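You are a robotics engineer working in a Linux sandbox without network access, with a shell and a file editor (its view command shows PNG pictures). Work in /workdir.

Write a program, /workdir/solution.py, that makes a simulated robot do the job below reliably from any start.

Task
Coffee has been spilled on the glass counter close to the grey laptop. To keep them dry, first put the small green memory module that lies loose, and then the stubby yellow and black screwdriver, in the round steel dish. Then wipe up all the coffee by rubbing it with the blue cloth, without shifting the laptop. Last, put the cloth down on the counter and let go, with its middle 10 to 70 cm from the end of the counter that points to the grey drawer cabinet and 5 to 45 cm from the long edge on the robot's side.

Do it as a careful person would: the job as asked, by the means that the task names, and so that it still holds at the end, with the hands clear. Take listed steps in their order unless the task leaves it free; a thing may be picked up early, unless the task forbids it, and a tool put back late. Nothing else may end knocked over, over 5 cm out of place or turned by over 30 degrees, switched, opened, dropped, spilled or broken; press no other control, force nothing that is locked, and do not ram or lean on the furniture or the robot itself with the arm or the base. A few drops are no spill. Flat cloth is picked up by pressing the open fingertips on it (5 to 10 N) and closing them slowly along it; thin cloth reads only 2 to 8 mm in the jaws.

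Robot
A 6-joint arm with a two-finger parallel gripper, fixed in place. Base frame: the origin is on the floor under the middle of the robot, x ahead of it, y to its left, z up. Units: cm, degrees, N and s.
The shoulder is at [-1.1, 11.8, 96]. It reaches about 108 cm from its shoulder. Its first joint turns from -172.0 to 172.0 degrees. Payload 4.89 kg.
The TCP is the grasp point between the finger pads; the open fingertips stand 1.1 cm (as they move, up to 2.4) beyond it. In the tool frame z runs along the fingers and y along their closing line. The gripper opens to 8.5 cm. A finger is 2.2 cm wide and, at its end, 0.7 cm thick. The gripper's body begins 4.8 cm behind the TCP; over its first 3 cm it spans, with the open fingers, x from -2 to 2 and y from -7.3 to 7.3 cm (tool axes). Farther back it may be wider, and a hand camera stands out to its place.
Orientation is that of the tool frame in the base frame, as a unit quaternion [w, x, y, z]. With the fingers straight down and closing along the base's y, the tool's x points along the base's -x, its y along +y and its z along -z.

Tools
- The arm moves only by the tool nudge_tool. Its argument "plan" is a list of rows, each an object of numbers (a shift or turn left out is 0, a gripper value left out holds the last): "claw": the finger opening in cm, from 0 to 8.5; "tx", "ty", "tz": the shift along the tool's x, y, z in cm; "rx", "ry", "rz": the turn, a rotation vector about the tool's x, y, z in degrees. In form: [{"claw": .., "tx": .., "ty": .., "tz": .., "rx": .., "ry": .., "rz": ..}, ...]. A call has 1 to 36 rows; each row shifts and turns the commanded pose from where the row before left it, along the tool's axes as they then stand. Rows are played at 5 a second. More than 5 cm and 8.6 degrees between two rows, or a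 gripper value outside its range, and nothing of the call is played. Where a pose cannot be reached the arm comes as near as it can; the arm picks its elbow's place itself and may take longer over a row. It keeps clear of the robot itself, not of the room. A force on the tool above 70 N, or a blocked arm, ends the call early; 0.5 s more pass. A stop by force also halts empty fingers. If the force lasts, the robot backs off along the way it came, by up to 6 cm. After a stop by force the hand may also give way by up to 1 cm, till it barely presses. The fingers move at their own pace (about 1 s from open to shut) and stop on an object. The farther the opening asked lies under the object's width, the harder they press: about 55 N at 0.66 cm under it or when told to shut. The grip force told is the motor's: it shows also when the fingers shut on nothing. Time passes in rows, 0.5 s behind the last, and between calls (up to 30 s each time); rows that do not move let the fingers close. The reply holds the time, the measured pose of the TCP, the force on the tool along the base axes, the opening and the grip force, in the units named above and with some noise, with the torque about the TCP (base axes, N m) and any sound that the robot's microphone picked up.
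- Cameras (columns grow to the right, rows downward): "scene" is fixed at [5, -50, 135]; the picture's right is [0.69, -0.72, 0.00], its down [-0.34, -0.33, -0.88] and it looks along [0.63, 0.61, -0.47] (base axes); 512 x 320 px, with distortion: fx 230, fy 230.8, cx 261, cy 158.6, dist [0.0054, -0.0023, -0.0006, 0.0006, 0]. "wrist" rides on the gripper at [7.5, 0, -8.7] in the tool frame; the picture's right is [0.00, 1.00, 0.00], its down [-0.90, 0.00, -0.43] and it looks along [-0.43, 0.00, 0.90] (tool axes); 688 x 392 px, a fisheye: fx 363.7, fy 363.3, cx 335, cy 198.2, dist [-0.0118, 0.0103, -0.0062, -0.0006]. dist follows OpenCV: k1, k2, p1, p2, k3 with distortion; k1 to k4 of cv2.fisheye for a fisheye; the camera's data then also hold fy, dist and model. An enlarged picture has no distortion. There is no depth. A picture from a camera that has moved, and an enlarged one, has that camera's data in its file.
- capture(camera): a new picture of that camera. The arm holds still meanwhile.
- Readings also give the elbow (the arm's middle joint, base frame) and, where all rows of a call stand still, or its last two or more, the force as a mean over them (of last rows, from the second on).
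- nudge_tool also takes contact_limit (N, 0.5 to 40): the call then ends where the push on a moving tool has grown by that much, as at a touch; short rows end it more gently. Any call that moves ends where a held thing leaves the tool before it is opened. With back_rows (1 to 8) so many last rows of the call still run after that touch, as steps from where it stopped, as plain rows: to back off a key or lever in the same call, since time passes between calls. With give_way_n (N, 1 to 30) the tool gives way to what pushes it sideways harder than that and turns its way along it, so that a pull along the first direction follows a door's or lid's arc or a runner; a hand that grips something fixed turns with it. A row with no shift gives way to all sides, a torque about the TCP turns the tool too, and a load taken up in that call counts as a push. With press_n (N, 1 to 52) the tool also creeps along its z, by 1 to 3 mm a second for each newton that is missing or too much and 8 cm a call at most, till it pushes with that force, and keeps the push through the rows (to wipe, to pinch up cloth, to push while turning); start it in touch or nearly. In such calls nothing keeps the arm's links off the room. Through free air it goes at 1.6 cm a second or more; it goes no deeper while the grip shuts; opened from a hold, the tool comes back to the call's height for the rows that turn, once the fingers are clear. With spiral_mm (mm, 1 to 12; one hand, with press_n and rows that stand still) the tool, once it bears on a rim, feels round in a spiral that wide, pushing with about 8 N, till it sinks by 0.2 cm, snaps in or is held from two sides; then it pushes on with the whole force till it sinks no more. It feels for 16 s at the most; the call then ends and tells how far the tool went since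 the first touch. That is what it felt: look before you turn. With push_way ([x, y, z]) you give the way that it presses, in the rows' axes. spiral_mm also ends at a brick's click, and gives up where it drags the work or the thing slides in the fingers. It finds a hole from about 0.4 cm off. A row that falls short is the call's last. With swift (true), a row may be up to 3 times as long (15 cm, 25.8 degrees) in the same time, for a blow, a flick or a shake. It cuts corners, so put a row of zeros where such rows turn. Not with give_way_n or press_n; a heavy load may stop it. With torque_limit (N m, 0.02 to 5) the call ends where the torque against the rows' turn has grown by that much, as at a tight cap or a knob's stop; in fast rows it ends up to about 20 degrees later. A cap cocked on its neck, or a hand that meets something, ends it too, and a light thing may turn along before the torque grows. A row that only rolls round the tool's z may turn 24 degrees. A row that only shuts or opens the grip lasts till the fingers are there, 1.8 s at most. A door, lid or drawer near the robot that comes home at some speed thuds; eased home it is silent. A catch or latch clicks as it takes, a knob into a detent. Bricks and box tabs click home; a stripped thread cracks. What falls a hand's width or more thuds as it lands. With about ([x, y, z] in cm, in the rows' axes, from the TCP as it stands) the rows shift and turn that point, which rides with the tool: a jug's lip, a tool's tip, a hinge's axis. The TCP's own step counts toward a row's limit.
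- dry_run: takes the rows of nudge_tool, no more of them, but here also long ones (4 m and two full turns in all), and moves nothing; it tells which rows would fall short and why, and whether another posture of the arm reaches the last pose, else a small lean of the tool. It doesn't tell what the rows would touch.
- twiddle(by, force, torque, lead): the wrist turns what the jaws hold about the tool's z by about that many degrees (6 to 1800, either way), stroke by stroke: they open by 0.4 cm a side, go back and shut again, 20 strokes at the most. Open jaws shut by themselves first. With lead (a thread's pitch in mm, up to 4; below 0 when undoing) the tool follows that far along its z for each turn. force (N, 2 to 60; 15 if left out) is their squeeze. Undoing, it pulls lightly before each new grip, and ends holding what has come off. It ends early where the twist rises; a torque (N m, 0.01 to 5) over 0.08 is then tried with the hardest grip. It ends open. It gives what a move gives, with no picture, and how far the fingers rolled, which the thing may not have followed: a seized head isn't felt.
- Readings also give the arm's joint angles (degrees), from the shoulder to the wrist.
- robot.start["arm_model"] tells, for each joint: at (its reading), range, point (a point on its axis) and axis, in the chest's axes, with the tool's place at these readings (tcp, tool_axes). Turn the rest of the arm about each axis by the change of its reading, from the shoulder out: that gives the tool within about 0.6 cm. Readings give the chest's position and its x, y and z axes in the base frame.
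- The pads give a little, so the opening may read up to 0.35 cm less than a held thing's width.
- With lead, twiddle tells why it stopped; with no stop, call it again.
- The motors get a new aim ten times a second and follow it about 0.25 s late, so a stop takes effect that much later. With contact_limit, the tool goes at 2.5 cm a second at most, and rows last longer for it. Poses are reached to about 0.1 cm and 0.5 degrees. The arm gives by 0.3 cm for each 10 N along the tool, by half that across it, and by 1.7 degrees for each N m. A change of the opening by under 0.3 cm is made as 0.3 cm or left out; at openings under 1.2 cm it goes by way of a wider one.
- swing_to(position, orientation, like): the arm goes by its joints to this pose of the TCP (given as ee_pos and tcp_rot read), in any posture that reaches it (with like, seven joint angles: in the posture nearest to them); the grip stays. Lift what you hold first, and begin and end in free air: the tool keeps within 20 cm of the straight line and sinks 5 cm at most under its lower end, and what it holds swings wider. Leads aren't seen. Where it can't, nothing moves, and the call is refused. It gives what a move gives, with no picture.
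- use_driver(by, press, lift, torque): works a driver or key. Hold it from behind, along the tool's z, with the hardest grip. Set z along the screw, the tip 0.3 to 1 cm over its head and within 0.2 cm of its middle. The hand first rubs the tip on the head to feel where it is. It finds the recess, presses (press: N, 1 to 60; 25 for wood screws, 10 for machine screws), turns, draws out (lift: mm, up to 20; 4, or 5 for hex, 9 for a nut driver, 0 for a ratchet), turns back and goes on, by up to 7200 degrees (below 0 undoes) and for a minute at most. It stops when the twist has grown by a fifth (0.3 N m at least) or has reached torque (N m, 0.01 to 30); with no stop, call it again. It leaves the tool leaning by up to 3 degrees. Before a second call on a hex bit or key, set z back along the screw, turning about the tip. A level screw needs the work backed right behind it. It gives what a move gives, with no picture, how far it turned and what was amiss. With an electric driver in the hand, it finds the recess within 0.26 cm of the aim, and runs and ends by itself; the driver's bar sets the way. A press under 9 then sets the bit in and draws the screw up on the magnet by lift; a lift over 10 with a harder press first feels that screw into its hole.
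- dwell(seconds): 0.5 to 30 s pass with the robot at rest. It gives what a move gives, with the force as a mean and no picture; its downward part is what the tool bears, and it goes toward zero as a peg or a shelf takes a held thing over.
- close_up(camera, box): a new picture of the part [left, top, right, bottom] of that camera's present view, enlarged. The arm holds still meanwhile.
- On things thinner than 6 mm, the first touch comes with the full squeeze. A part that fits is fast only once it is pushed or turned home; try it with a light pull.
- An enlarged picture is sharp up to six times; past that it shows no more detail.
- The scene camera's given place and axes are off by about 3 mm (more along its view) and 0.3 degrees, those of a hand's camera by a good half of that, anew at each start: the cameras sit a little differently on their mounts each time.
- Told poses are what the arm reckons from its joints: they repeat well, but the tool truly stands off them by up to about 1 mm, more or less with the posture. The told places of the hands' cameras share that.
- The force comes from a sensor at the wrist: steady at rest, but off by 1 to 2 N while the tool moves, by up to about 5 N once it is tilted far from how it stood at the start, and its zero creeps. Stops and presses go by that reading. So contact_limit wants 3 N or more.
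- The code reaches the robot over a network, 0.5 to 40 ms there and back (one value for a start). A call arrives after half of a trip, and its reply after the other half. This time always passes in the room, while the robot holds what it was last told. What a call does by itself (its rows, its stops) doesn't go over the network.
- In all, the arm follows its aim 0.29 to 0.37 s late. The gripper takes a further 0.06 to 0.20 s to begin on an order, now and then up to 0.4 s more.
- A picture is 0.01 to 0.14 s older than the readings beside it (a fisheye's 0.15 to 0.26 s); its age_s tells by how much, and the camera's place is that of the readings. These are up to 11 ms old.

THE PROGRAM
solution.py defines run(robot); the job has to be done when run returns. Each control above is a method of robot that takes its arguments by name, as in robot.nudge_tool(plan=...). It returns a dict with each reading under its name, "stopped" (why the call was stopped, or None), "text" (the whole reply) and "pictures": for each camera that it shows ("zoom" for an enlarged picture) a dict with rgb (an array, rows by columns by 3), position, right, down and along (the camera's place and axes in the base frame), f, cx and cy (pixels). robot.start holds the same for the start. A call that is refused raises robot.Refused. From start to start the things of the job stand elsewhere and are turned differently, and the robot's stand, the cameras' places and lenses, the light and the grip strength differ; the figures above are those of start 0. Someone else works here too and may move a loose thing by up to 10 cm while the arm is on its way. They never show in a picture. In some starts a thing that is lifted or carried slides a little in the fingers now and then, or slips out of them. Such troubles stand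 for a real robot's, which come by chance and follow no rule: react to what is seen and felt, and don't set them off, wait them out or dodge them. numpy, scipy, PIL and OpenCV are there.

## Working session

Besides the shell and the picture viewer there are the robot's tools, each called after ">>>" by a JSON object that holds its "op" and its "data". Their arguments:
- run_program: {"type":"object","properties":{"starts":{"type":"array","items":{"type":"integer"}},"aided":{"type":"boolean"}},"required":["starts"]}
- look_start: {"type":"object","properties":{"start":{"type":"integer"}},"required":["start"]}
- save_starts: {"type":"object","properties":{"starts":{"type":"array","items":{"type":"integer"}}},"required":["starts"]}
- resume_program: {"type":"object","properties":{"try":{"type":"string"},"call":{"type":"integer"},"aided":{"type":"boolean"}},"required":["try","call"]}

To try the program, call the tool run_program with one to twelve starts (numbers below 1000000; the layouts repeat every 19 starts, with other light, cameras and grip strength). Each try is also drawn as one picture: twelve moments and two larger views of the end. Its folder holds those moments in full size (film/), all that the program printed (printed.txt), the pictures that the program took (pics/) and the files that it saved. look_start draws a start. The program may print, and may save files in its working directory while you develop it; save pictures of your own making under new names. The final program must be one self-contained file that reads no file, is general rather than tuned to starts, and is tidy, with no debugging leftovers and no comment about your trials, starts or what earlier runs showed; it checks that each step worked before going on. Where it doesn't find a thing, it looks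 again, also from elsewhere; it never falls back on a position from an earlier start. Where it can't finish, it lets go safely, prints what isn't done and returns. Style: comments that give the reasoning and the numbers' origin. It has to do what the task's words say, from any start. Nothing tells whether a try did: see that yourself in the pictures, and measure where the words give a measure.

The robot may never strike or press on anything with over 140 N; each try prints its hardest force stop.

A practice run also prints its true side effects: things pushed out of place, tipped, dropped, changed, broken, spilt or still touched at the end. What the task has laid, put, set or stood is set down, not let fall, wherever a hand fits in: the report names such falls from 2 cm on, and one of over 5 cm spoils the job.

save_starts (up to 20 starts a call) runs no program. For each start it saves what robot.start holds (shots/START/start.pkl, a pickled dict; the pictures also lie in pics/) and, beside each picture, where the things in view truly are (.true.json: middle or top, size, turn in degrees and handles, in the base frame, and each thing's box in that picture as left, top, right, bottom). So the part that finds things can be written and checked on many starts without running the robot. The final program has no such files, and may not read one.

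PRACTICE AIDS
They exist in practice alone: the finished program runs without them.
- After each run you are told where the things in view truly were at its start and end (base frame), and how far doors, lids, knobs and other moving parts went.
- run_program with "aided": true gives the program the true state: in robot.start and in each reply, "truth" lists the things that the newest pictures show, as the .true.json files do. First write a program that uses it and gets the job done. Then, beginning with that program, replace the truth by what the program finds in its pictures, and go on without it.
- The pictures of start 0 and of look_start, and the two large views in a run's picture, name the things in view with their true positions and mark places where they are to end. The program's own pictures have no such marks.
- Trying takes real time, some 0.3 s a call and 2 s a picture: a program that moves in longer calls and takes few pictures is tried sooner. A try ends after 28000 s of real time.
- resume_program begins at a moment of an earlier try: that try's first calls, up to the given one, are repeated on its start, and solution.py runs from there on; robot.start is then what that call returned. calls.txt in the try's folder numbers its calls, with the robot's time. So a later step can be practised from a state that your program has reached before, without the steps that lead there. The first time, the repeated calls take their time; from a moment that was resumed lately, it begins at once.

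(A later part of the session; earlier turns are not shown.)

```bash
cd /workdir && cat src/p1_see.py
```

```text
"""Put the memory module and the screwdriver in the dish, wipe up the coffee, lay the cloth down.

Units are cm, degrees and N, in the robot's base frame, unless a name says otherwise.

The counter is of glass, so a picture also shows boxes and a stool far below it, and lamps
mirrored in it. Pictures are therefore redrawn as top views of one level: what lies on that
level stays in place from view to view, while everything else wanders and averages out.
"""
from collections import namedtuple
from functools import partial

import cv2
import numpy as np
from scipy import ndimage
from scipy.spatial import cKDTree
from scipy.spatial.transform import Rotation

# ---------------------------------------------------------------------------------- the things
# Sizes and colours (RGB) are measured on top views of the things. A thing's own frame starts
# where it is gripped, with u along its length and v across it. An outline is a list of
# (u, half width). A patch is (colour, outline, v of its axis); later ones cover earlier ones.
Kind = namedtuple("Kind", "name outline patches middle level grips tip_gap max_roll")
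Grip = namedtuple("Grip", "turn width opening")      # turn: of the hand against the thing
GREEN, GOLD, CHIP, LABEL = (62, 108, 84), (175, 170, 100), (58, 60, 60), (190, 192, 192)
YELLOW, RUBBER = (195, 175, 90), (60, 60, 60)
BOARD = ((-3.4, 1.5), (3.4, 1.5))
MODULE = Kind(
    "memory module", BOARD,
    ((GREEN, BOARD, 0.0), (GOLD, ((-3.2, 0.14), (3.2, 0.14)), -1.36),
     (CHIP, ((-2.9, 0.72), (2.9, 0.72)), 0.1), (LABEL, ((-2.3, 0.78), (2.3, 0.78)), 0.15)),
    middle=0.2, level=0.3,      # heights of its middle and of the face that is seen
    # Across the board by choice, else end to end. The hand camera is good to about 0.35 cm.
    grips=(Grip(0, 3.0, 4.8), Grip(90, 6.8, 8.3)),
    tip_gap=0.03, max_roll=0)   # so thin that both fingertips must all but touch the glass
SCREWDRIVER = Kind(
    "screwdriver", ((-2.6, 0.6), (-1.5, 1.75), (0.3, 1.65), (2.8, 1.35), (2.9, 0.3), (7.0, 0.25)),
    ((YELLOW, ((-2.6, 0.6), (-2.2, 1.35), (-1.55, 1.75)), 0.0),
     (RUBBER, ((-1.55, 1.75), (0.3, 1.65), (1.55, 1.25)), 0.0),
     (YELLOW, ((1.55, 1.35), (2.6, 1.35), (2.85, 1.0)), 0.0)),
    middle=1.65, level=2.4,     # its axis, and the mean height of the handle's upper half
    grips=(Grip(0, 3.4, 5.6),),
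    tip_gap=0.7, max_roll=14)   # well below the axis, yet above stray screws on the counter
PATCH_RADIUS = 3.8      # holds all patches of either thing
DISH_RIM, DISH_FLOOR, DISH_HEIGHT = 7.35, 6.5, 4.2      # two radii and the rim's height
LAPTOP_SIZE, LAPTOP_HEIGHT = (34.3, 24.4), 2.8

# How far the fingertips stand beyond the TCP at each opening, felt on a flat top.
TIP_OPENINGS = (0.0, 2.0, 3.0, 4.0, 5.0, 6.0, 7.0, 8.5)
TIP_LENGTHS = (2.37, 2.40, 2.34, 2.22, 2.09, 1.89, 1.58, 1.06)

Found = namedtuple("Found", "xy yaw score")


def tip_length(opening):
    return float(np.interp(opening, TIP_OPENINGS, TIP_LENGTHS))


def heading(degrees):
    return np.array([np.cos(np.radians(degrees)), np.sin(np.radians(degrees))])


def bearing(vector):
    return float(np.degrees(np.arctan2(vector[1], vector[0])))


def wrap(degrees):
    return (degrees + 180.0) % 360.0 - 180.0


def own_frame(points, xy, yaw):
    """Points of the counter as (u, v) of a thing that lies at xy, turned by yaw."""
    offset = np.asarray(points) - xy
    return offset @ heading(yaw), offset @ heading(yaw + 90)


def box_distance(points, xy, yaw, size):
    """Distance of points from a rectangle's outline, below 0 inside it."""
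    u, v = own_frame(points, xy, yaw)
    du, dv = np.abs(u) - size[0] / 2, np.abs(v) - size[1] / 2
    return np.hypot(np.maximum(du, 0), np.maximum(dv, 0)) + np.minimum(np.maximum(du, dv), 0)


def orientation(reading):
    w, x, y, z = reading["tcp_rot"]
    return Rotation.from_quat([x, y, z, w])


# ------------------------------------------------------------------------------------ pictures
def project(picture, points):
    """Pixel (column, row) of base-frame points in a hand camera picture, fisheye or enlarged."""
    ray = np.asarray(points, float) - picture["position"]
    x, y, z = ray @ picture["right"], ray @ picture["down"], ray @ picture["along"]
    if picture.get("model") == "fisheye":
        radius = np.hypot(x, y) + 1e-9
        angle = np.minimum(np.arctan2(radius, z), 1.4)     # the polynomial folds back beyond
        scale = angle * np.polyval([*picture["dist"][3::-1], 1.0], angle ** 2) / radius
    else:
        scale = 1.0 / np.maximum(z, 0.5)
    return np.stack([picture["f"] * x * scale + picture["cx"],
                     picture.get("fy", picture["f"]) * y * scale + picture["cy"]], -1) - 0.5


def prepare(picture, reading):
    """The picture, with its log colours and a mask of the pixels that the fingers leave free."""
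    picture = dict(picture)
    picture["log"] = np.log(picture["rgb"].astype(np.float32) + 6)      # + 6 calms dark grain
    free = np.ones(picture["rgb"].shape[:2], np.uint8)
    half, tip = reading["gripper_width"] / 2, tip_length(reading["gripper_width"])
    # Cross-sections (half depth in x, inner y, outer y, z) of a pad and of the links above it.
    pad = ((1.3, half - 0.2, half + 1.1, tip + 0.2), (1.3, half - 0.2, half + 1.7, tip - 3.8))
    links = ((1.7, half - 0.4, half + 3.0, tip - 3.2), (2.2, 0.0, 7.6, -7.0))
    for part in (pad, links):
        for side in (-1, 1):
            corners = [(sign * x, side * y, z) for x, inner, outer, z in part
                       for sign in (-1, 1) for y in (inner, outer)]
            pixels = project(picture, orientation(reading).apply(corners) + reading["ee_pos"])
            cv2.fillConvexPoly(free, cv2.convexHull(pixels.astype(np.int32)), 0)
    picture["free"] = free
    return picture


class Grid:
    """A level patch, sampled every `step` cm. Rows run along x and columns along y."""

    def __init__(self, low, high, step):
        self.step = step
        axes = [np.arange(a, b + step / 2, step) for a, b in zip(low, high)]
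        self.xy = np.stack(np.meshgrid(*axes, indexing="ij"), -1)

    @classmethod
    def around(cls, xy, half, step):
        half = step * np.ceil(half / step)      # so that xy itself is the middle cell
        return cls(np.subtract(xy, half), np.add(xy, half), step)

    def view(self, picture, z):
        """One picture's top view of the level z: (log colours, which cells it sees)."""
        points = np.dstack([self.xy, np.full(self.xy.shape[:2], z)])
        pixels = project(picture, points).astype(np.float32)
        cell = self.step * picture["f"] / max(picture["position"][2] - z, 5.0)      # in pixels
        smooth = cv2.GaussianBlur(picture["log"], (0, 0), max(0.3 * cell, 0.3))
        colours = cv2.remap(smooth, pixels, None, cv2.INTER_LINEAR, borderMode=cv2.BORDER_REPLICATE)
        return colours, cv2.remap(picture["free"], pixels, None, cv2.INTER_NEAREST) > 0

    def blend(self, pictures, z):
        """Mean top view, in which a steeper line of sight counts more; NaN where none sees."""
        total, weights = 0.0, 0.0
        for picture in pictures:
            colours, seen = self.view(picture, z)
            slope = np.linalg.norm(self.xy - picture["position"][:2], axis=-1)
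            weight = seen / (1 + (slope / (picture["position"][2] - z)) ** 2) ** 4
            total, weights = total + colours * weight[..., None], weights + weight
        return (total / np.where(weights > 0, weights, np.nan)[..., None]).astype(np.float32)

    def cells(self, cm):
        return max(1, int(round(cm / self.step)))

    def disc(self, radius):
        return cv2.getStructuringElement(cv2.MORPH_ELLIPSE, (2 * self.cells(radius) + 1,) * 2)

    def best(self, scores):
        cell = np.unravel_index(np.argmax(scores), scores.shape)
        return self.xy[cell], float(scores[cell])


def tints(colours):
    """log(red / green) and log(blue / green), which light and shade leave nearly unchanged."""
    return colours[..., 0] - colours[..., 1], colours[..., 2] - colours[..., 1]


def correlate(image, kernel):
    return cv2.filter2D(image, -1, kernel.astype(np.float32), borderType=cv2.BORDER_CONSTANT)


def largest_part(mask):
    labels, count = ndimage.label(mask)
    return labels == 1 + np.argmax(np.bincount(labels.ravel())[1:]) if count else mask


# ------------------------------------------------------------------- module and screwdriver
def features(colours):
    """Brightness and the two tints; the tints are doubled to weigh about as much."""
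    red, blue = tints(colours)
    return np.stack([colours[..., 1], 2 * red, 2 * blue], -1)


def template(kind, yaw, step):
    """A thing's look from above, drawn three times finer and then averaged: (features, cover)."""
    size = 2 * int(np.ceil(PATCH_RADIUS / step)) + 1
    axis = (np.arange(3 * size) - (3 * size - 1) / 2) * step / 3
    u, v = own_frame(np.stack(np.meshgrid(axis, axis, indexing="ij"), -1), 0.0, yaw)
    drawing = np.zeros((3 * size, 3 * size, 4), np.float32)
    for colour, profile, middle in kind.patches:
        inside = np.abs(v - middle) < np.interp(u, *zip(*profile), left=0, right=0)
        drawing[inside] = [*features(np.log(np.array(colour) + 6.0)), 1.0]
    drawing = cv2.resize(drawing, (size, size), interpolation=cv2.INTER_AREA)
    return drawing[..., :3] / np.maximum(drawing[..., 3:], 1e-6), drawing[..., 3] ** 2


def match(kind, pictures, z, grid, yaws):
    """Best fit of the template. The score, 2 cov / (var + var) over the thing's own area, is 1
    for a perfect copy and ignores exposure, colour cast and whatever lies around the thing."""
    image = features(grid.blend(pictures, z + kind.level))
    seen = np.isfinite(image[..., 0])
    if not seen.any():
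        return Found(grid.xy[0, 0], 0.0, 0.0)
    image = np.where(seen[..., None], image - image[seen].mean(0), 0).astype(np.float32)
    power = (image ** 2).sum(-1)
    results = []
    for yaw in yaws:
        look, cover = template(kind, yaw, grid.step)
        cover = cover / cover.sum()
        look = look - (look * cover[..., None]).sum((0, 1))
        covariance = sum(correlate(image[..., c], look[..., c] * cover) for c in range(3))
        variance = correlate(power, cover) - (correlate(image, cover) ** 2).sum(-1)
        xy, score = grid.best(2 * covariance / (variance + ((look ** 2).sum(-1) * cover).sum()))
        results.append(Found(xy, float(wrap(yaw)), score))
    return max(results, key=lambda found: found.score)


def black_tip(pictures, z, found):
    """How much darker than both its sides the place is where the screwdriver's tip would be."""
    grid = Grid.around(found.xy + 6.3 * heading(found.yaw), 2.0, 0.1)
    brightness = grid.blend(pictures, z + SCREWDRIVER.middle)[..., 1]
    u, v = own_frame(grid.xy, found.xy, found.yaw)
    contrasts = [0.0]
    for shift in np.arange(-0.6, 0.7, 0.1):      # 5 degrees of doubt at this distance
        left, middle, right = (brightness[(np.abs(u - 6.3) < 0.6) & (np.abs(v - shift - side) < 0.15)].mean()
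                               for side in (-0.6, 0.0, 0.6))
        contrasts.append(np.minimum(left, right) - middle)
    return float(np.nanmax(contrasts))


def find_thing(kind, pictures, z, low, high):
    """Search a rectangle of the counter coarsely, then sharpen the best fit."""
    rough = match(kind, pictures, z, Grid(low, high, 0.25), range(0, 360, 10))
    # Board and handle both look much the same either way round, so both ways are tried.
    grid = Grid.around(rough.xy, PATCH_RADIUS + 1, 0.1)
    ways = [match(kind, pictures, z, grid, rough.yaw + flip + np.arange(-10, 11, 2)) for flip in (0, 180)]
    if kind is SCREWDRIVER:
        return max(ways, key=lambda way: way.score + black_tip(pictures, z, way))
    return max(ways, key=lambda way: way.score)


# ---------------------------------------------------------------------------- dish and laptop
def edge_directions(grid, pictures, z):
    """Edges on the level z, as cos and sin of twice their normal's angle, averaged over the
    views. All clear edges count alike, so bright lamps do not outvote a dull steel rim."""
    total, count = 0.0, 0.0
    for picture in pictures:
        colours, seen = grid.view(picture, z)
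        seen = ndimage.binary_erosion(seen, iterations=2)
        gx, gy = (ndimage.gaussian_filter(colours, (0.7, 0.7, 0), order) for order in
                  ((1, 0, 0), (0, 1, 0)))
        strength = (gx ** 2 + gy ** 2).mean(-1) + 0.02 ** 2      # 2 % a cell: above the grain
        field = np.dstack([(gx ** 2 - gy ** 2).mean(-1), (2 * gx * gy).mean(-1)])
        total, count = total + field * (seen / strength)[..., None], count + seen
    return (total / np.maximum(count, 1)[..., None]).astype(np.float32)


def outline_scores(field, distance, step):
    """How well edges follow an outline that is given by a map of signed distances from it."""
    nx, ny = np.gradient(distance, step)
    weight = np.exp(-0.5 * (distance / max(0.8 * step, 0.15)) ** 2)
    weight /= weight.sum()
    return (correlate(field[..., 0], weight * (nx ** 2 - ny ** 2))
            + correlate(field[..., 1], weight * 2 * nx * ny))


def find_dish(pictures, z, low, high, step=0.2):
    """The dish is two circles, one above the other: its rim and the edge of its floor."""
    grid = Grid(np.subtract(low, DISH_RIM), np.add(high, DISH_RIM), step)
    radii = np.linalg.norm(Grid.around((0, 0), DISH_RIM + 1, step).xy, axis=-1)
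    scores = sum(share * outline_scores(edge_directions(grid, pictures, z + height), radii - radius, step)
                 for radius, height, share in ((DISH_RIM, DISH_HEIGHT, 0.65), (DISH_FLOOR, 0.2, 0.35)))
    xy, score = grid.best(scores)
    return Found(xy, 0.0, score)


def find_laptop(pictures, z, low, high):
    """The laptop is a rectangle of known size that is plain grey inside."""
    grid = Grid(low, high, 0.5)
    field = edge_directions(grid, pictures, z + LAPTOP_HEIGHT)
    colours = grid.blend(pictures, z + LAPTOP_HEIGHT)
    grey = ((np.hypot(*tints(colours)) < 0.15) & (colours[..., 1] < np.log(150))).astype(np.float32)
    cells = Grid.around((0, 0), 23, grid.step).xy
    results = []
    for yaw in range(0, 180, 2):
        distance = box_distance(cells, 0.0, yaw, LAPTOP_SIZE)
        inside = (distance < 0) / (distance < 0).sum()
        xy, score = grid.best(outline_scores(field, distance, grid.step) * correlate(grey, inside))
        results.append(Found(xy, yaw, score))
    return max(results, key=lambda found: found.score)


# ------------------------------------------------------------------- cloth, coffee and counter
def is_blue(colours):
    """The cloth's blue exceeds its red by about 0.85 in log units, by 0.4 where it is wet."""
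    return colours[..., 2] - colours[..., 0] > 0.38


def find_level(pictures, low, high):
    """The counter's height: the level on which the cloth's outlines from all views agree."""
    grid = Grid(low, high, 0.5)

    def disagreement(z):
        views = [grid.view(picture, z) for picture in pictures]
        blue = np.sum([largest_part(is_blue(colours) & seen) for colours, seen in views], 0)
        count = np.sum([seen for _, seen in views], 0)
        return (blue * (count - blue)).sum() / max((blue * (count - 1)).sum(), 1e-6) if blue.any() else 1.0

    z = min(np.arange(60.0, 101.0, 4.0), key=disagreement)      # from a low table to a bar
    for span in (2.0, 1.0, 0.5, 0.25):
        z = min((z - span, z, z + span), key=disagreement)
    return float(z)


def find_cloth(pictures, z, low, high):
    """The cells that the cloth covers, or None. Even in a heap it covers over 60 cm2."""
    grid = Grid(low, high, 0.4)
    blue = is_blue(grid.blend(pictures, z + 0.3)).astype(np.uint8)
    blue = largest_part(cv2.morphologyEx(blue, cv2.MORPH_OPEN, grid.disc(1.0)))
    return grid.xy[blue > 0] if blue.sum() * grid.step ** 2 > 60 else None


def find_corner(pictures, z, low, high):
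    """The counter's near corner at the drawer cabinet's end, which is the robot's left, or None.
    In the corner's own frame, u runs back along the long edge and v across the counter.
    A white strip, 10 cm wide, runs along that edge; the floor beside it is tan."""
    grid = Grid(low, high, 0.4)
    colours = grid.blend(pictures, z)
    coolness = colours[..., 2] - colours[..., 0]
    white = (coolness > -0.1) & (coolness < 0.3) & (colours[..., 1] > np.log(140))
    labels, count = ndimage.label(cv2.morphologyEx(white.astype(np.uint8), cv2.MORPH_OPEN, grid.disc(0.8)))
    parts = [grid.xy[labels == label] for label in range(1, count + 1)]
    boxes = [cv2.minAreaRect(cells.astype(np.float32)) for cells in parts]
    strips = [box for box in boxes if max(box[1]) > 40 and min(box[1]) > 5]
    if not strips:
        return None
    middle, size, angle = min(strips, key=lambda box: box[0][0])      # a white table is farther
    yaw = angle if size[0] > size[1] else angle + 90
    yaw = wrap(yaw if heading(yaw)[1] < 0 else yaw + 180)
    # Things that lie on the strip cut it in pieces; every piece in line with it belongs to it.
    pieces = [own_frame(cells, middle, yaw) for cells in parts if len(cells) * grid.step ** 2 > 10]
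    end = min(u.min() for u, v in pieces if abs(v.mean()) < min(size) / 2)
    return Found(middle + end * heading(yaw) - min(size) / 2 * heading(yaw + 90), yaw, 1.0)


def median_of_views(maps, seen, least):
    """Median over the views that see a cell; 0 where fewer than `least` do."""
    median = np.ma.median(np.ma.masked_array(maps, ~np.array(seen)), axis=0).filled(0.0)
    return np.where(np.sum(seen, 0) >= least, median, 0.0)


def find_coffee(pictures, z, grid, allowed):
    """The cells that the puddle covers, or None. Its red tint is 0.4 to 0.6, against at most
    0.25 for the cardboard under the glass. The median outvotes glints and red packages."""
    views = [grid.view(picture, z) for picture in pictures]
    red = allowed * median_of_views([tints(colours)[0] for colours, _ in views],
                                    [seen for _, seen in views], 3)
    smooth = ndimage.gaussian_filter(red, 1.0 / grid.step)
    if smooth.max() < 0.3:
        return None
    labels, _ = ndimage.label(red > 0.6 * smooth.max())
    body = largest_part(smooth > 0.8 * smooth.max())
    near = ndimage.distance_transform_edt(~body) * grid.step < 5      # takes in the splashes
    return grid.xy[ndimage.binary_fill_holes(np.isin(labels, labels[near]) & (labels > 0))]


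def find_traces(pictures, z, grid, allowed):
    """The cells with drops or streaks: places that are browner than their surroundings in
    every view. Coffee dims blue far more than red."""
    maps, seens = [], []
    for picture in pictures:
        colours, seen = grid.view(picture, z)
        brown = cv2.GaussianBlur(colours[..., 0] - colours[..., 2], (0, 0), 0.12 / grid.step)
        maps.append(np.where(seen, cv2.morphologyEx(brown, cv2.MORPH_TOPHAT, grid.disc(2.0)), np.inf))
        seens.append(seen)
    strength = np.where(allowed & (np.sum(seens, 0) >= 3), np.min(maps, 0), 0.0)
    return strength
```

```bash
cd /workdir && cat src/p2_arm.py src/p3_job.py; cat dev/build.sh; cat dev/hooks.py
```

```text
# ------------------------------------------------------------------------------------- the arm
# A pose is the TCP's place and three angles. Yaw 0 has the camera on the robot's side of the
# fingers; lean tips the fingers away from the camera, roll tips them to the left.
Pose = namedtuple("Pose", "position angles")
FINGERS_DOWN = Rotation.from_quat([0, 1, 0, 0])
STILL = {"tx": 0.0}
MAX_ROWS = 36


class Trouble(Exception):
    """A step cannot be finished."""


def rotation(angles):
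    yaw, lean, roll = angles
    return Rotation.from_euler("ZYX", [yaw, -lean, roll], degrees=True) * FINGERS_DOWN


def pose_at(xy, z, angles):
    return Pose(np.array([xy[0], xy[1], z], float), np.array(angles, float))


def shifted(pose, offset):
    return Pose(pose.position + offset, pose.angles)


def backed(pose, distance):
    """The pose drawn back along the fingers."""
    return shifted(pose, rotation(pose.angles).apply([0, 0, -distance]))


def fingertips(opening):
    """The corners of both fingertips (2.2 by 0.7 cm) in the tool frame."""
    return np.array([(x, side * (opening / 2 + y), tip_length(opening))
                     for x in (-1.1, 1.1) for y in (0.0, 0.7) for side in (-1, 1)])


class Arm:
    """Moves in the base frame, made of nudge_tool's rows. `now` is the newest reading."""

    def __init__(self, robot):
        self.robot, self.now = robot, robot.start
        self.axis = np.add(robot.start["arm_model"]["point"][0], robot.start["chest position"])

    @property
    def pose(self):
        yaw, pitch, roll = (orientation(self.now) * FINGERS_DOWN.inv()).as_euler("ZYX", degrees=True)
        return Pose(np.array(self.now["ee_pos"], float), np.array([yaw, -pitch, roll]))

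    def outward(self, xy):
        """Bearing and distance of a place from the first joint's axis."""
        offset = np.asarray(xy)[:2] - self.axis[:2]
        return bearing(offset), float(np.linalg.norm(offset))

    def rows(self, poses, step, turn=8.0):
        """Straight lines through the poses. The angles change evenly, so the wrist never
        takes the short way round through its end stop."""
        rows, last = [], self.pose
        for pose in poses:
            shift, change = pose.position - last.position, pose.angles - last.angles
            count = int(max(np.linalg.norm(shift) / step, np.abs(change).sum() / turn)) + 1
            for i in range(count):
                before, after = (rotation(last.angles + change * k / count) for k in (i, i + 1))
                numbers = [*before.inv().apply(shift / count), *(before.inv() * after).as_rotvec(degrees=True)]
                rows.append(dict(zip(("tx", "ty", "tz", "rx", "ry", "rz"), map(float, numbers))))
            last = pose
        return rows

    def play(self, rows, **options):
        """Play any number of rows. True if nothing stopped them."""
        for first in range(0, len(rows), MAX_ROWS):
            self.now = self.robot.nudge_tool(plan=rows[first:first + MAX_ROWS], **options)
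            if self.now["stopped"]:
                return False
        return True

    def move(self, *poses, step=4.0, claw=None):
        """Go through the poses. Two rows at rest let the arm settle, as a picture is up to
        0.26 s older than the camera's place that comes with it."""
        rows = self.rows(poses, step) + [STILL] * 2
        if claw is not None:
            rows[0] = dict(rows[0], claw=float(claw))
        return self.play(rows)

    def reaches(self, *poses):
        """Whether the arm can go through the poses, with 0.8 cm of reach to spare."""
        poses = [shifted(pose, [*0.8 * heading(self.outward(pose.position)[0]), 0]) for pose in poses]
        verdict = self.robot.dry_run(plan=self.rows(poses, 40.0, 45.0))["text"]
        return "short by" not in verdict

    def feel(self, pose):
        """Go towards the pose at 1.25 cm/s until something pushes back. True at a touch."""
        return not self.play(self.rows([pose], 0.25), contact_limit=4)

    def set_claw(self, opening):
        self.play([{"claw": float(opening)}] + [STILL] * 3)

    def grips(self, width, slack):
        """Whether the jaws press on something of about this width."""
        return self.now["grasp_force"] > 8 and abs(self.now["gripper_width"] - width) < slack

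    def picture(self):
        return prepare(self.robot.capture(camera="wrist")["pictures"]["wrist"], self.now)


# ------------------------------------------------------------------------------------- the job
AREA = ((30.0, -65.0), (110.0, 100.0))      # all that the hand camera sees ahead of the robot
GOOD_MATCH = 0.68
GOOD_DISH = 0.3
LOOK_HEIGHT = 17.0      # of the TCP over the glass: the camera then sees 13 cm to all sides
DISH_FLOOR_HEIGHT = 0.15
CARRY_GAP = DISH_HEIGHT + 0.7
CLOTH_LIFT = 18.5       # half the cloth's diagonal (15.6 cm) and the fingertips
PRESS = 7.0             # N, in the middle of what is advised for pinching up cloth
TRIES = 6

Hold = namedtuple("Hold", "kind grip points")      # points: the held thing's underside, tool frame


def underside(kind, found, z):
    """Points round a lying thing's outline, at the height of its underside; first its grip point."""
    points = [(0.0, 0.0, 0.0)]
    for u, half in kind.outline:
        points += [(u, side * half, max(kind.middle - half, 0.0)) for side in (-1, 1)]
    return Rotation.from_euler("z", found.yaw, degrees=True).apply(points) + [*found.xy, z]


def distance_from(kind, found, points):
    """Distance of points from the rectangle round a lying thing."""
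    along, halves = zip(*kind.outline)
    middle = found.xy + (along[0] + along[-1]) / 2 * heading(found.yaw)
    return box_distance(points, middle, found.yaw, (along[-1] - along[0], 2 * max(halves)))


class Job:
    def __init__(self, robot):
        self.arm = Arm(robot)
        self.z = None            # height of the glass
        self.surveys = 0
        self.things = {}         # where each kind was last seen
        self.dish = self.laptop = self.corner = self.cloth = self.coffee = None

    # ----------------------------------------------------------------------------- looking
    def survey(self):
        """Five overlapping pictures of the counter; every other survey takes them from
        different places. The TCP stays 27 cm over the shoulder and within 68 cm of the axis."""
        arm = self.arm
        shift = self.surveys % 2
        self.surveys += 1
        ys = np.array([48, 29, 10, -9, -28]) - 10 * shift
        height = arm.axis[2] + 27 - 5 * shift
        self.rise(LOOK_HEIGHT)
        pictures = []
        for y in ys if arm.pose.position[1] > ys.mean() else ys[::-1]:
            x = arm.axis[0] + min(54 + 6 * shift, np.sqrt(68.0 ** 2 - y ** 2))
            arm.move(pose_at((x, y), height, (0, -10, 0)))
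            pictures.append(arm.picture())
        return pictures

    def get_bearings(self):
        """Find the counter and all that the job needs on it."""
        self.arm.set_claw(8.5)
        pictures = []
        for _ in range(2):
            pictures += self.survey()
            z = self.z = find_level(pictures, *AREA)
            self.corner = find_corner(pictures, z, *AREA)
            self.cloth = find_cloth(pictures, z, *AREA)
            self.dish = find_dish(pictures, z, *AREA)
            self.laptop = find_laptop(pictures, z, *AREA)
            if self.corner is None or self.cloth is None or self.laptop.score < 0.3:
                continue
            grid = Grid(*AREA, 0.3)
            self.coffee = find_coffee(pictures, z, grid, self.on_counter(grid.xy) > 1)
            if self.coffee is not None:
                self.things = {kind: find_thing(kind, pictures, z, *AREA) for kind in (MODULE, SCREWDRIVER)}
                return
        raise Trouble("the counter with the laptop, the cloth and the coffee was not found")

    def on_counter(self, points):
        """How far points lie inside the counter's end and its long edge on the robot's side."""
        return np.minimum(*own_frame(points, self.corner.xy, self.corner.yaw))

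    def rise(self, height):
        """Go up until the TCP is this high over the glass, drawing in where reach runs out."""
        pose = self.arm.pose
        if self.z is not None and pose.position[2] < self.z + height - 1:
            self.arm.move(pose_at(self.within_reach(pose.position[:2]), self.z + height, pose.angles))

    def within_reach(self, xy):
        """With the fingers down, the arm reaches 86 cm from its axis at looking height."""
        direction, distance = self.arm.outward(xy)
        return xy - max(distance - 85, 0) * heading(direction)

    def look_at(self, xy):
        """A picture from above; the camera, 7.5 cm behind the TCP, has the place in its clear half."""
        direction, _ = self.arm.outward(xy)
        self.rise(LOOK_HEIGHT)
        self.arm.move(pose_at(self.within_reach(xy - 2 * heading(direction)), self.z + LOOK_HEIGHT, (direction, 0, 0)))
        return self.arm.picture()

    def locate(self, finder, last, good, name):
        """Look where a thing was last, allowing for its having been moved by 10 cm. Failing
        that, search the whole counter. Returns the find and the picture that shows it."""
        for attempt in range(3):
            if attempt:
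                last = finder(self.survey(), self.z, *AREA)
            picture = self.look_at(last.xy)
            found = finder([picture], self.z, last.xy - 15, last.xy + 15)
            if found.score > 0.7 * good and np.linalg.norm(found.xy - last.xy) > 4:
                picture = self.look_at(found.xy)
                found = finder([picture], self.z, found.xy - 8, found.xy + 8)
            if found.score > good:
                return found, picture
        raise Trouble(f"the {name} was not found")

    def locate_dish(self):
        self.dish, _ = self.locate(find_dish, self.dish, GOOD_DISH, "dish")

    def is_in_dish(self, kind):
        """Find the thing anew, and tell whether it lies within the dish's rim."""
        found, picture = self.locate(partial(find_thing, kind), self.things[kind], GOOD_MATCH, kind.name)
        self.things[kind] = found
        dish = find_dish([picture], self.z, found.xy - 8, found.xy + 8)
        if dish.score < GOOD_DISH:
            return False
        self.dish = dish
        return np.linalg.norm(found.xy - dish.xy) < DISH_FLOOR

    # ------------------------------------------------------------ module and screwdriver
    def room_for(self, points, kind):
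        """Distance of points from the dish, the laptop and the thing that is not of this kind."""
        other = SCREWDRIVER if kind is MODULE else MODULE
        return np.min([np.linalg.norm(points - self.dish.xy, axis=-1) - DISH_RIM,
                       box_distance(points, self.laptop.xy, self.laptop.yaw, LAPTOP_SIZE),
                       distance_from(other, self.things[other], points)], axis=0)

    def grasp_pose(self, kind, grip, angles):
        """The open fingers astride the thing, their lowest corner on the glass."""
        turn = rotation(angles)
        height = -turn.apply(fingertips(grip.opening))[:, 2].min()
        fingers = turn.apply([0, 0, 1])
        xy = self.things[kind].xy + fingers[:2] * (height - kind.middle) / fingers[2]
        return pose_at(xy, self.z + height, angles)

    def choose_grasp(self, kind):
        """The most upright grasp that is in reach and has room for the fingers. Tipping the
        fingers outward adds about 0.4 cm of reach for each degree."""
        found = self.things[kind]
        outward, _ = self.arm.outward(found.xy)
        options = []
        for grip in kind.grips:
            off = wrap(2 * (found.yaw + grip.turn - outward)) / 2      # the camera stays inboard
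            for tilt in range(0, 33, 4):
                lean, roll = tilt * heading(-off)
                pose = self.grasp_pose(kind, grip, (outward + off, lean, np.clip(roll, -kind.max_roll, kind.max_roll)))
                tips = rotation(pose.angles).apply(fingertips(grip.opening)) + pose.position
                cramped = max(0.0, 0.8 - self.room_for(tips[:, :2], kind).min())
                options.append((tilt + grip.turn / 5 + 50 * cramped, grip, pose))
        for _, grip, pose in sorted(options, key=lambda option: option[0]):
            if self.arm.reaches(backed(pose, 6), pose):
                return grip, pose
        raise Trouble(f"the {kind.name} is out of reach")

    def pick(self, kind):
        """Grip the thing where it was just seen. Returns the hold, or None if that failed."""
        arm = self.arm
        grip, pose = self.choose_grasp(kind)
        arm.move(backed(pose, 10), backed(pose, 6), claw=grip.opening)
        # A last look, lined up as for the grip, in case the thing has been moved meanwhile.
        before = self.things[kind]
        found = find_thing(kind, [arm.picture()], self.z, before.xy - 12, before.xy + 12)
        if found.score < GOOD_MATCH:
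            return None
        self.things[kind] = found
        twist = wrap(2 * (found.yaw - before.yaw)) / 2
        if np.linalg.norm(found.xy - before.xy) > 1.5 or abs(twist) > 12:
            return None
        pose = self.grasp_pose(kind, grip, pose.angles + [twist, 0, 0])
        arm.move(backed(pose, 5))

        # The fingertips come forward as they close, so the hand stands back by that much.
        stand_back = tip_length(grip.width) - tip_length(grip.opening) + kind.tip_gap
        z = self.z
        if kind is MODULE:      # only a touch gives the glass's height finely enough
            touched = arm.feel(backed(pose, -1.0))
            z += arm.pose.position[2] - pose.position[2]
            ready = touched and abs(z - self.z) < 0.9 and arm.move(backed(arm.pose, stand_back))
        else:
            ready = not arm.feel(backed(pose, stand_back))
        if ready:
            arm.set_claw(grip.width - 0.5)      # about 40 N
            if arm.grips(grip.width, 0.45):
                self.z = z
                return Hold(kind, grip, orientation(arm.now).inv().apply(underside(kind, found, z) - arm.pose.position))
            arm.set_claw(grip.opening)
        arm.move(backed(arm.pose, 6), step=1.5)
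        return None

    def holding_pose(self, hold, xy, gap, angles):
        """The pose that has the grip point over xy and the thing's lowest point `gap` over the glass."""
        points = rotation(angles).apply(hold.points)
        return pose_at(xy - points[0, :2], self.z + gap - points[:, 2].min(), angles)

    def choose_place(self, hold):
        """Where in the dish the thing and the opening fingers keep clear of the wall. The module
        goes to one side, so that the screwdriver can lie next to it instead of on it."""
        outward, _ = self.arm.outward(self.dish.xy)
        _, lean, roll = self.arm.pose.angles
        spots = Grid.around(self.dish.xy, 4.0, 0.25).xy.reshape(-1, 2)
        options = []
        for off in range(-75, 76, 15):
            turn = rotation((outward + off, lean, roll))
            origin = turn.apply(hold.points[0])[:2]
            body = spots[:, None] + turn.apply(hold.points)[:, :2] - origin
            tips = spots[:, None] + turn.apply(fingertips(hold.grip.width + 1.0))[:, :2] - origin
            room = DISH_FLOOR - np.linalg.norm(np.hstack([body, tips]) - self.dish.xy, axis=-1).max(1)
            if hold.kind is MODULE:
                aside = np.abs((spots - self.dish.xy) @ heading(outward + off + 90 + hold.grip.turn))
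                merit = 4 * np.minimum(room, 0.9) + aside
            else:
                apart = distance_from(MODULE, self.things[MODULE], body).min(1)
                merit = 4 * np.minimum(room, 0.9) + 2 * np.minimum(apart, 0.8) + 0.3 * room
            options.append((merit.max() - abs(off) / 60, spots[np.argmax(merit)], off))
        _, xy, off = max(options, key=lambda option: option[0])
        for tilt in range(0, 28, 3):
            angles = np.array([outward + off, lean, roll]) + [0, *tilt * heading(-off)]
            if self.arm.reaches(self.holding_pose(hold, xy, CARRY_GAP, angles)):
                return xy, angles
        raise Trouble("the dish is out of reach")

    def route(self, start, end):
        """A turning point on the way, chosen so that a thing which slipped out would land
        neither in the coffee, nor on the laptop, nor near the counter's edge."""
        corners = Grid(np.minimum(start, end) - 18, np.maximum(start, end) + 18, 2.0).xy.reshape(-1, 2)
        farthest = max(self.arm.outward(start)[1], self.arm.outward(end)[1], 87.0)
        corners = corners[np.linalg.norm(corners - self.arm.axis[:2], axis=1) < farthest]
        shares = np.linspace(0, 1, 25)[:, None, None]
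        cost = 0.0
        for anchor in (start, end):
            points = anchor + shares * (corners - anchor)
            wet, _ = cKDTree(self.coffee).query(points)
            laptop = box_distance(points, self.laptop.xy, self.laptop.yaw, LAPTOP_SIZE)
            risk = (3 * np.maximum(8 - wet, 0) ** 2 + np.maximum(5 - laptop, 0) ** 2
                    + np.maximum(10 - self.on_counter(points), 0) ** 2)
            cost = cost + np.linalg.norm(corners - anchor, axis=1) * (1 + 0.1 * risk.mean(0))
        return corners[np.argmin(cost)]

    def carry(self, hold, xy, angles):
        """Take the thing to xy just above the height of the rim. True if it is still held."""
        arm = self.arm
        start = arm.pose
        here = (rotation(start.angles).apply(hold.points[0]) + start.position)[:2]
        corner = self.route(here, xy) if np.linalg.norm(xy - here) > 12 else (here + xy) / 2
        share = np.linalg.norm(corner - here) / (np.linalg.norm(corner - here) + np.linalg.norm(xy - corner) + 1e-6)
        arm.move(self.holding_pose(hold, corner, CARRY_GAP, start.angles + share * (angles - start.angles)),
                 self.holding_pose(hold, xy, CARRY_GAP, angles), step=2.0)
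        return arm.grips(hold.grip.width, 0.6)

    def place(self, hold):
        """Lift the held thing, take it to the dish and set it down on the floor of it."""
        arm = self.arm
        lowest = (orientation(arm.now).apply(hold.points) + arm.pose.position)[:, 2].min()
        arm.move(backed(arm.pose, self.z + CARRY_GAP - lowest), step=1.0)
        for _ in range(TRIES):
            if not arm.grips(hold.grip.width, 0.6):
                break
            if not self.carry(hold, *self.choose_place(hold)):
                break
            # The dish may have been moved since it was seen; the place moves with it.
            expected = self.dish.xy
            found = find_dish([arm.picture()], self.z, expected - 12, expected + 12)
            if found.score > GOOD_DISH:
                self.dish = found
            else:
                self.locate_dish()
            if hold.kind is SCREWDRIVER:
                self.things[MODULE] = self.things[MODULE]._replace(xy=self.things[MODULE].xy + self.dish.xy - expected)
            if found.score <= GOOD_DISH or np.linalg.norm(self.dish.xy - expected) > 1.2:
                continue
            above = shifted(arm.pose, [*(self.dish.xy - expected), 0])
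            arm.move(above)
            touched = arm.feel(shifted(above, [0, 0, -CARRY_GAP - 0.7]))
            drop = above.position[2] - arm.pose.position[2]
            if touched and drop > CARRY_GAP - 2.5:      # a stop any higher is on the rim
                break
            arm.move(above, step=1.0)
        else:
            raise Trouble(f"the {hold.kind.name} could not be set down in the dish")
        here = (orientation(arm.now).apply(hold.points[0]) + arm.pose.position)[:2]
        self.things[hold.kind] = self.things[hold.kind]._replace(xy=here)
        arm.set_claw(hold.grip.width + 1.0)
        arm.move(backed(arm.pose, 7), step=1.5)

    def put_in_dish(self, kind):
        for _ in range(TRIES):
            self.arm.set_claw(8.5)
            if self.is_in_dish(kind):
                return
            hold = self.pick(kind)
            if hold:
                self.place(hold)
            self.rise(LOOK_HEIGHT)
        self.arm.set_claw(8.5)
        if not self.is_in_dish(kind):
            raise Trouble(f"the {kind.name} did not stay in the fingers or in the dish")


def run(robot):
    job = Job(robot)
    job.get_bearings()
    job.put_in_dish(MODULE)
    job.put_in_dish(SCREWDRIVER)
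#!/bin/bash
cd /workdir; cat src/p1_see.py src/p2_arm.py src/p3_job.py > solution.py
for f in "$@"; do cat dev/$f.py >> solution.py; done
python3 -c "import ast;ast.parse(open('solution.py').read())"


# ======================= DEV HOOKS =======================
import pickle, sys, traceback
_LOG=open('log.txt','w'); _PICS=[]; _TR={}
def _p(*a): print(*a,file=_LOG,flush=True)
def _f(v):
    if isinstance(v,Found): return 'Found(%.2f,%.2f,%.0f,s%.2f)'%(*v.xy,v.yaw,v.score)
    if isinstance(v,Kind): return v.name
    if isinstance(v,Hold): return 'Hold(%s,%s)'%(v.kind.name,v.grip.turn)
    if isinstance(v,Pose): return 'Pose(%s,%s)'%(np.round(v.position,1),np.round(v.angles))
    if isinstance(v,np.ndarray): return str(np.round(v,2)) if v.size<5 else 'arr%s~%s'%(v.shape,np.round(v.reshape(-1,v.shape[-1]).mean(0)[:2],1))
    if isinstance(v,dict): return 'pic'
    if isinstance(v,(tuple,list)): return '('+','.join(_f(x) for x in v)+')'
    if isinstance(v,float): return '%.2f'%v
    return str(v)[:40]
class _R:
    def __init__(s,r): s.r=r; s.start=r.start; s.Refused=r.Refused; s.n=0; s.last=r.start
    def __getattr__(s,name):
        def call(**kw):
            r=getattr(s.r,name)(**kw); s.n+=1
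            for t in r.get('truth',[]):
                if any(k in t['name'] for k in('memory','stubby','dish','cloth')):
                    o=_TR.get(t['name'])
                    if r.get('pictures') and (o is None or np.linalg.norm(np.subtract(o['centre'],t['centre']))>0.25): _p('      TRUE',t['name'][-12:],t['centre'],t.get('yaw',''),t.get('tilt',''),t.get('lies_open','')); _TR[t['name']]=t
            if name=='nudge_tool' or name=='dwell':
                s.last=r; st=r['stopped'] or ''
                extra=[l for l in r['text'].split('\n') if any(k in l for k in('sound','thud','heard','short'))]
                _p('    #%d t%.0f n%d'%(s.n,r['time'],len(kw.get('plan',[]))),r['ee_pos'],'F',r['ft_force'],'w',r['gripper_width'],r['grasp_force'],st[:110].replace('the force on the tool changed by as much as was asked; the commanded pose now lies on the row','TOUCH'),*extra)
            elif name=='dry_run': _p('    #%d dry'%s.n,r['text'][:60])
            else: _PICS.append((s.n,s.last,r)); _p('    #%d picture'%s.n)
            return r
        return call
def _wrapf(f,name):
    def g(*a,**k):
        r=f(*a,**k); _p('  '+name,*[_f(x) for x in a if isinstance(x,(Kind,Hold))],'->',_f(r)); return r
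    return g
for _n in [n for n in list(globals()) if n.startswith('find_')]: globals()[_n]=_wrapf(globals()[_n],_n)
for _n in ('choose_grasp','pick','choose_place','route','place','is_in_dish','put_in_dish','pinch','wipe','rub','lay_down','inspect','cloth_is_placed'):
    if hasattr(Job,_n): setattr(Job,_n,_wrapf(getattr(Job,_n),_n.upper()))
_run=run
def run(robot):
    r=_R(robot)
    try:
        _run(r)
        if '_after' in globals(): _after(r)
    except Exception: traceback.print_exc(file=sys.stdout); traceback.print_exc(file=_LOG)
    finally:
        _LOG.flush(); pickle.dump(_PICS,open('pics.pkl','wb'))
```

```bash
cd /workdir && sed -i 's/^GOOD_DISH = 0.3$/GOOD_DISH = 0.45/' src/p3_job.py && dev/build.sh hooks && cat dev/base.py | head -120; ls runs
```

```text
import numpy as np, pickle, time, cv2
from scipy.spatial.transform import Rotation as Rot

DOWN=Rot.from_quat([0,1,0,0])
def rot_of(r):
    w,x,y,z=r['tcp_rot']; return Rot.from_quat([x,y,z,w])
def pose(yaw=0,pitch=0,roll=0):
    return Rot.from_euler('z',yaw,degrees=True)*DOWN*Rot.from_euler('y',-pitch,degrees=True)*Rot.from_euler('x',roll,degrees=True)

def project(pic,P):
    P=np.asarray(P,float); d=P-np.asarray(pic['position'])
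    x,y,z=d@np.asarray(pic['right']),d@np.asarray(pic['down']),d@np.asarray(pic['along'])
    k=pic.get('dist')
    if pic.get('model')=='fisheye':
        r=np.hypot(x,y)+1e-9; t=np.arctan2(r,z); t2=t*t
        s=t*(1+t2*(k[0]+t2*(k[1]+t2*(k[2]+t2*k[3]))))/r
        u,v=x*s,y*s
        bad=t>1.3
    else:
        bad=z<1; z=np.maximum(z,1); u,v=x/z,y/z
        if k is not None:
            r2=u*u+v*v; bad=bad|(r2>4); g=1+r2*(k[0]+r2*(k[1]+r2*k[4]))
            u,v=u*g+2*k[2]*u*v+k[3]*(r2+2*u*u),v*g+k[2]*(r2+2*v*v)+2*k[3]*u*v
    out=np.stack([pic['f']*u+pic['cx'],pic.get('fy',pic['f'])*v+pic['cy']],-1)
    out[bad]=-1e4
    return out
def ortho(pic,x0,x1,y0,y1,z,res,off=0.0):
    X,Y=np.meshgrid(np.arange(x0,x1,res),np.arange(y0,y1,res),indexing='ij')
    uv=project(pic,np.stack([X,Y,np.full_like(X,z)],-1)).astype(np.float32)-off
    return cv2.remap(np.ascontiguousarray(pic['rgb']),uv[...,0],uv[...,1],cv2.INTER_LINEAR)

class A:
    def __init__(s,robot): s.r=robot; s.last=robot.start; s.out=[]
    def rows(s,p0,R0,p,R,claw=None,step=4.5):
        rv=(R0.inv()*R).as_rotvec(degrees=True)
        n=int(max(1,np.ceil(np.linalg.norm(p-p0)/step),np.ceil(np.linalg.norm(rv)/8)))
        rows=[]
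        for i in range(n):
            Ri=R0*Rot.from_rotvec(rv*i/n,degrees=True)
            t=Ri.inv().apply((p-p0)/n)
            row=dict(zip(('tx','ty','tz','rx','ry','rz'),map(float,[*t,*(rv/n)])))
            if claw is not None: row['claw']=claw
            rows.append(row)
        return rows
    def go(s,p,R=None,claw=None,step=4.5,still=1,**kw):
        p0=np.array(s.last['ee_pos']); R0=rot_of(s.last); p=np.array(p,float)
        if R is None: R=R0
        rows=s.rows(p0,R0,p,R,claw,step)+[dict(tx=0.0)]*still
        return s.play(rows,'go %s'%np.round(p,2),**kw)
    def play(s,rows,name='',**kw):
        for i in range(0,len(rows),36):
            s.last=r=s.r.nudge_tool(plan=rows[i:i+36],**kw)
            if r['stopped']: break
        s.show(name); return r
    def show(s,name):
        r=s.last
        print('%6.1f'%r['time'],name,'->',r['ee_pos'],'F',r['ft_force'],'w',r['gripper_width'],r['grasp_force'],r['stopped'] or '',r.get('sound',''))
    def cap(s,name,cam='wrist'):
        r=s.r.capture(camera=cam); s.out.append((name,r)); return r['pictures'][cam]
    def zoom(s,name,box,cam='wrist'):
        r=s.r.close_up(camera=cam,box=[int(b) for b in box]); s.out.append((name,r)); return r['pictures']['zoom']
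    def save(s): pickle.dump(s.out,open('out.pkl','wb'))
def truth(r,key):
    for t in r['truth']:
        if key in t['name']: return t
def tip(w): return float(np.interp(w,[0,2,3,4,5,6,7,8.5],[2.37,2.40,2.34,2.22,2.09,1.89,1.58,1.06]))
def szoom(a,name,P,half):
    pic=a.r.start['pictures']['scene']; c=project(pic,np.array([P],float))[0]
    h=half*pic['f']/np.linalg.norm(np.array(P)-pic['position'])
    return a.zoom(name,[max(0,c[0]-1.6*h),max(0,c[1]-h),min(512,c[0]+1.6*h),min(320,c[1]+h)],'scene')
def pinch(a,c,yaw=0,w0=8.5):
    a.go([c[0],c[1],92],pose(yaw,0),w0)
    a.go([c[0],c[1],81.2+tip(w0)],pose(yaw,0),w0)
    a.go([c[0],c[1],80.5],None,step=0.2,still=0,contact_limit=4)
    a.play([dict(tx=0)]*5,'press',press_n=7)
    ws=np.linspace(w0,0,26)
    rows=[dict(claw=float(w1),tz=-(tip(w1)-tip(w0))) for w0,w1 in zip(ws[:-1],ws[1:])]+[dict(tx=0)]*4
    return a.play(rows,'pinch',press_n=7)
def rub(a,pts,step=1.0,n=7):
    R=rot_of(a.last); p=np.array(a.last['ee_pos'][:2]); rows=[]
    for q in pts:
        q=np.array(q,float); k=int(max(1,np.ceil(np.linalg.norm(q-p)/step))); t=R.inv().apply([*((q-p)/k),0])
        rows+=[dict(tx=float(t[0]),ty=float(t[1]))]*k; p=q
    return a.play(rows,'rub',press_n=n)
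def land(a,xy,R=None):
    a.go([*xy,98],R,step=3,still=4); a.go([*xy,84.5],step=1.5)
    a.go([*xy,81],None,step=0.2,still=0,contact_limit=4)
    a.play([dict(tx=0)]*5,'press',press_n=7)
def away(a,xy):
    p=a.last['ee_pos']; a.go([p[0],p[1],99],step=2); a.go([*xy,99],step=3)
002_start1
003_start0
004_start0
005_start0
006_start0
007_start0
007_start1
007_start2
007_start3
007_start4
007_start5
007_start6
007_start7
007_start8
007_start9
008_start10
008_start11
008_start12
008_start13
008_start14
008_start15
008_start16
008_start17
008_start18
```

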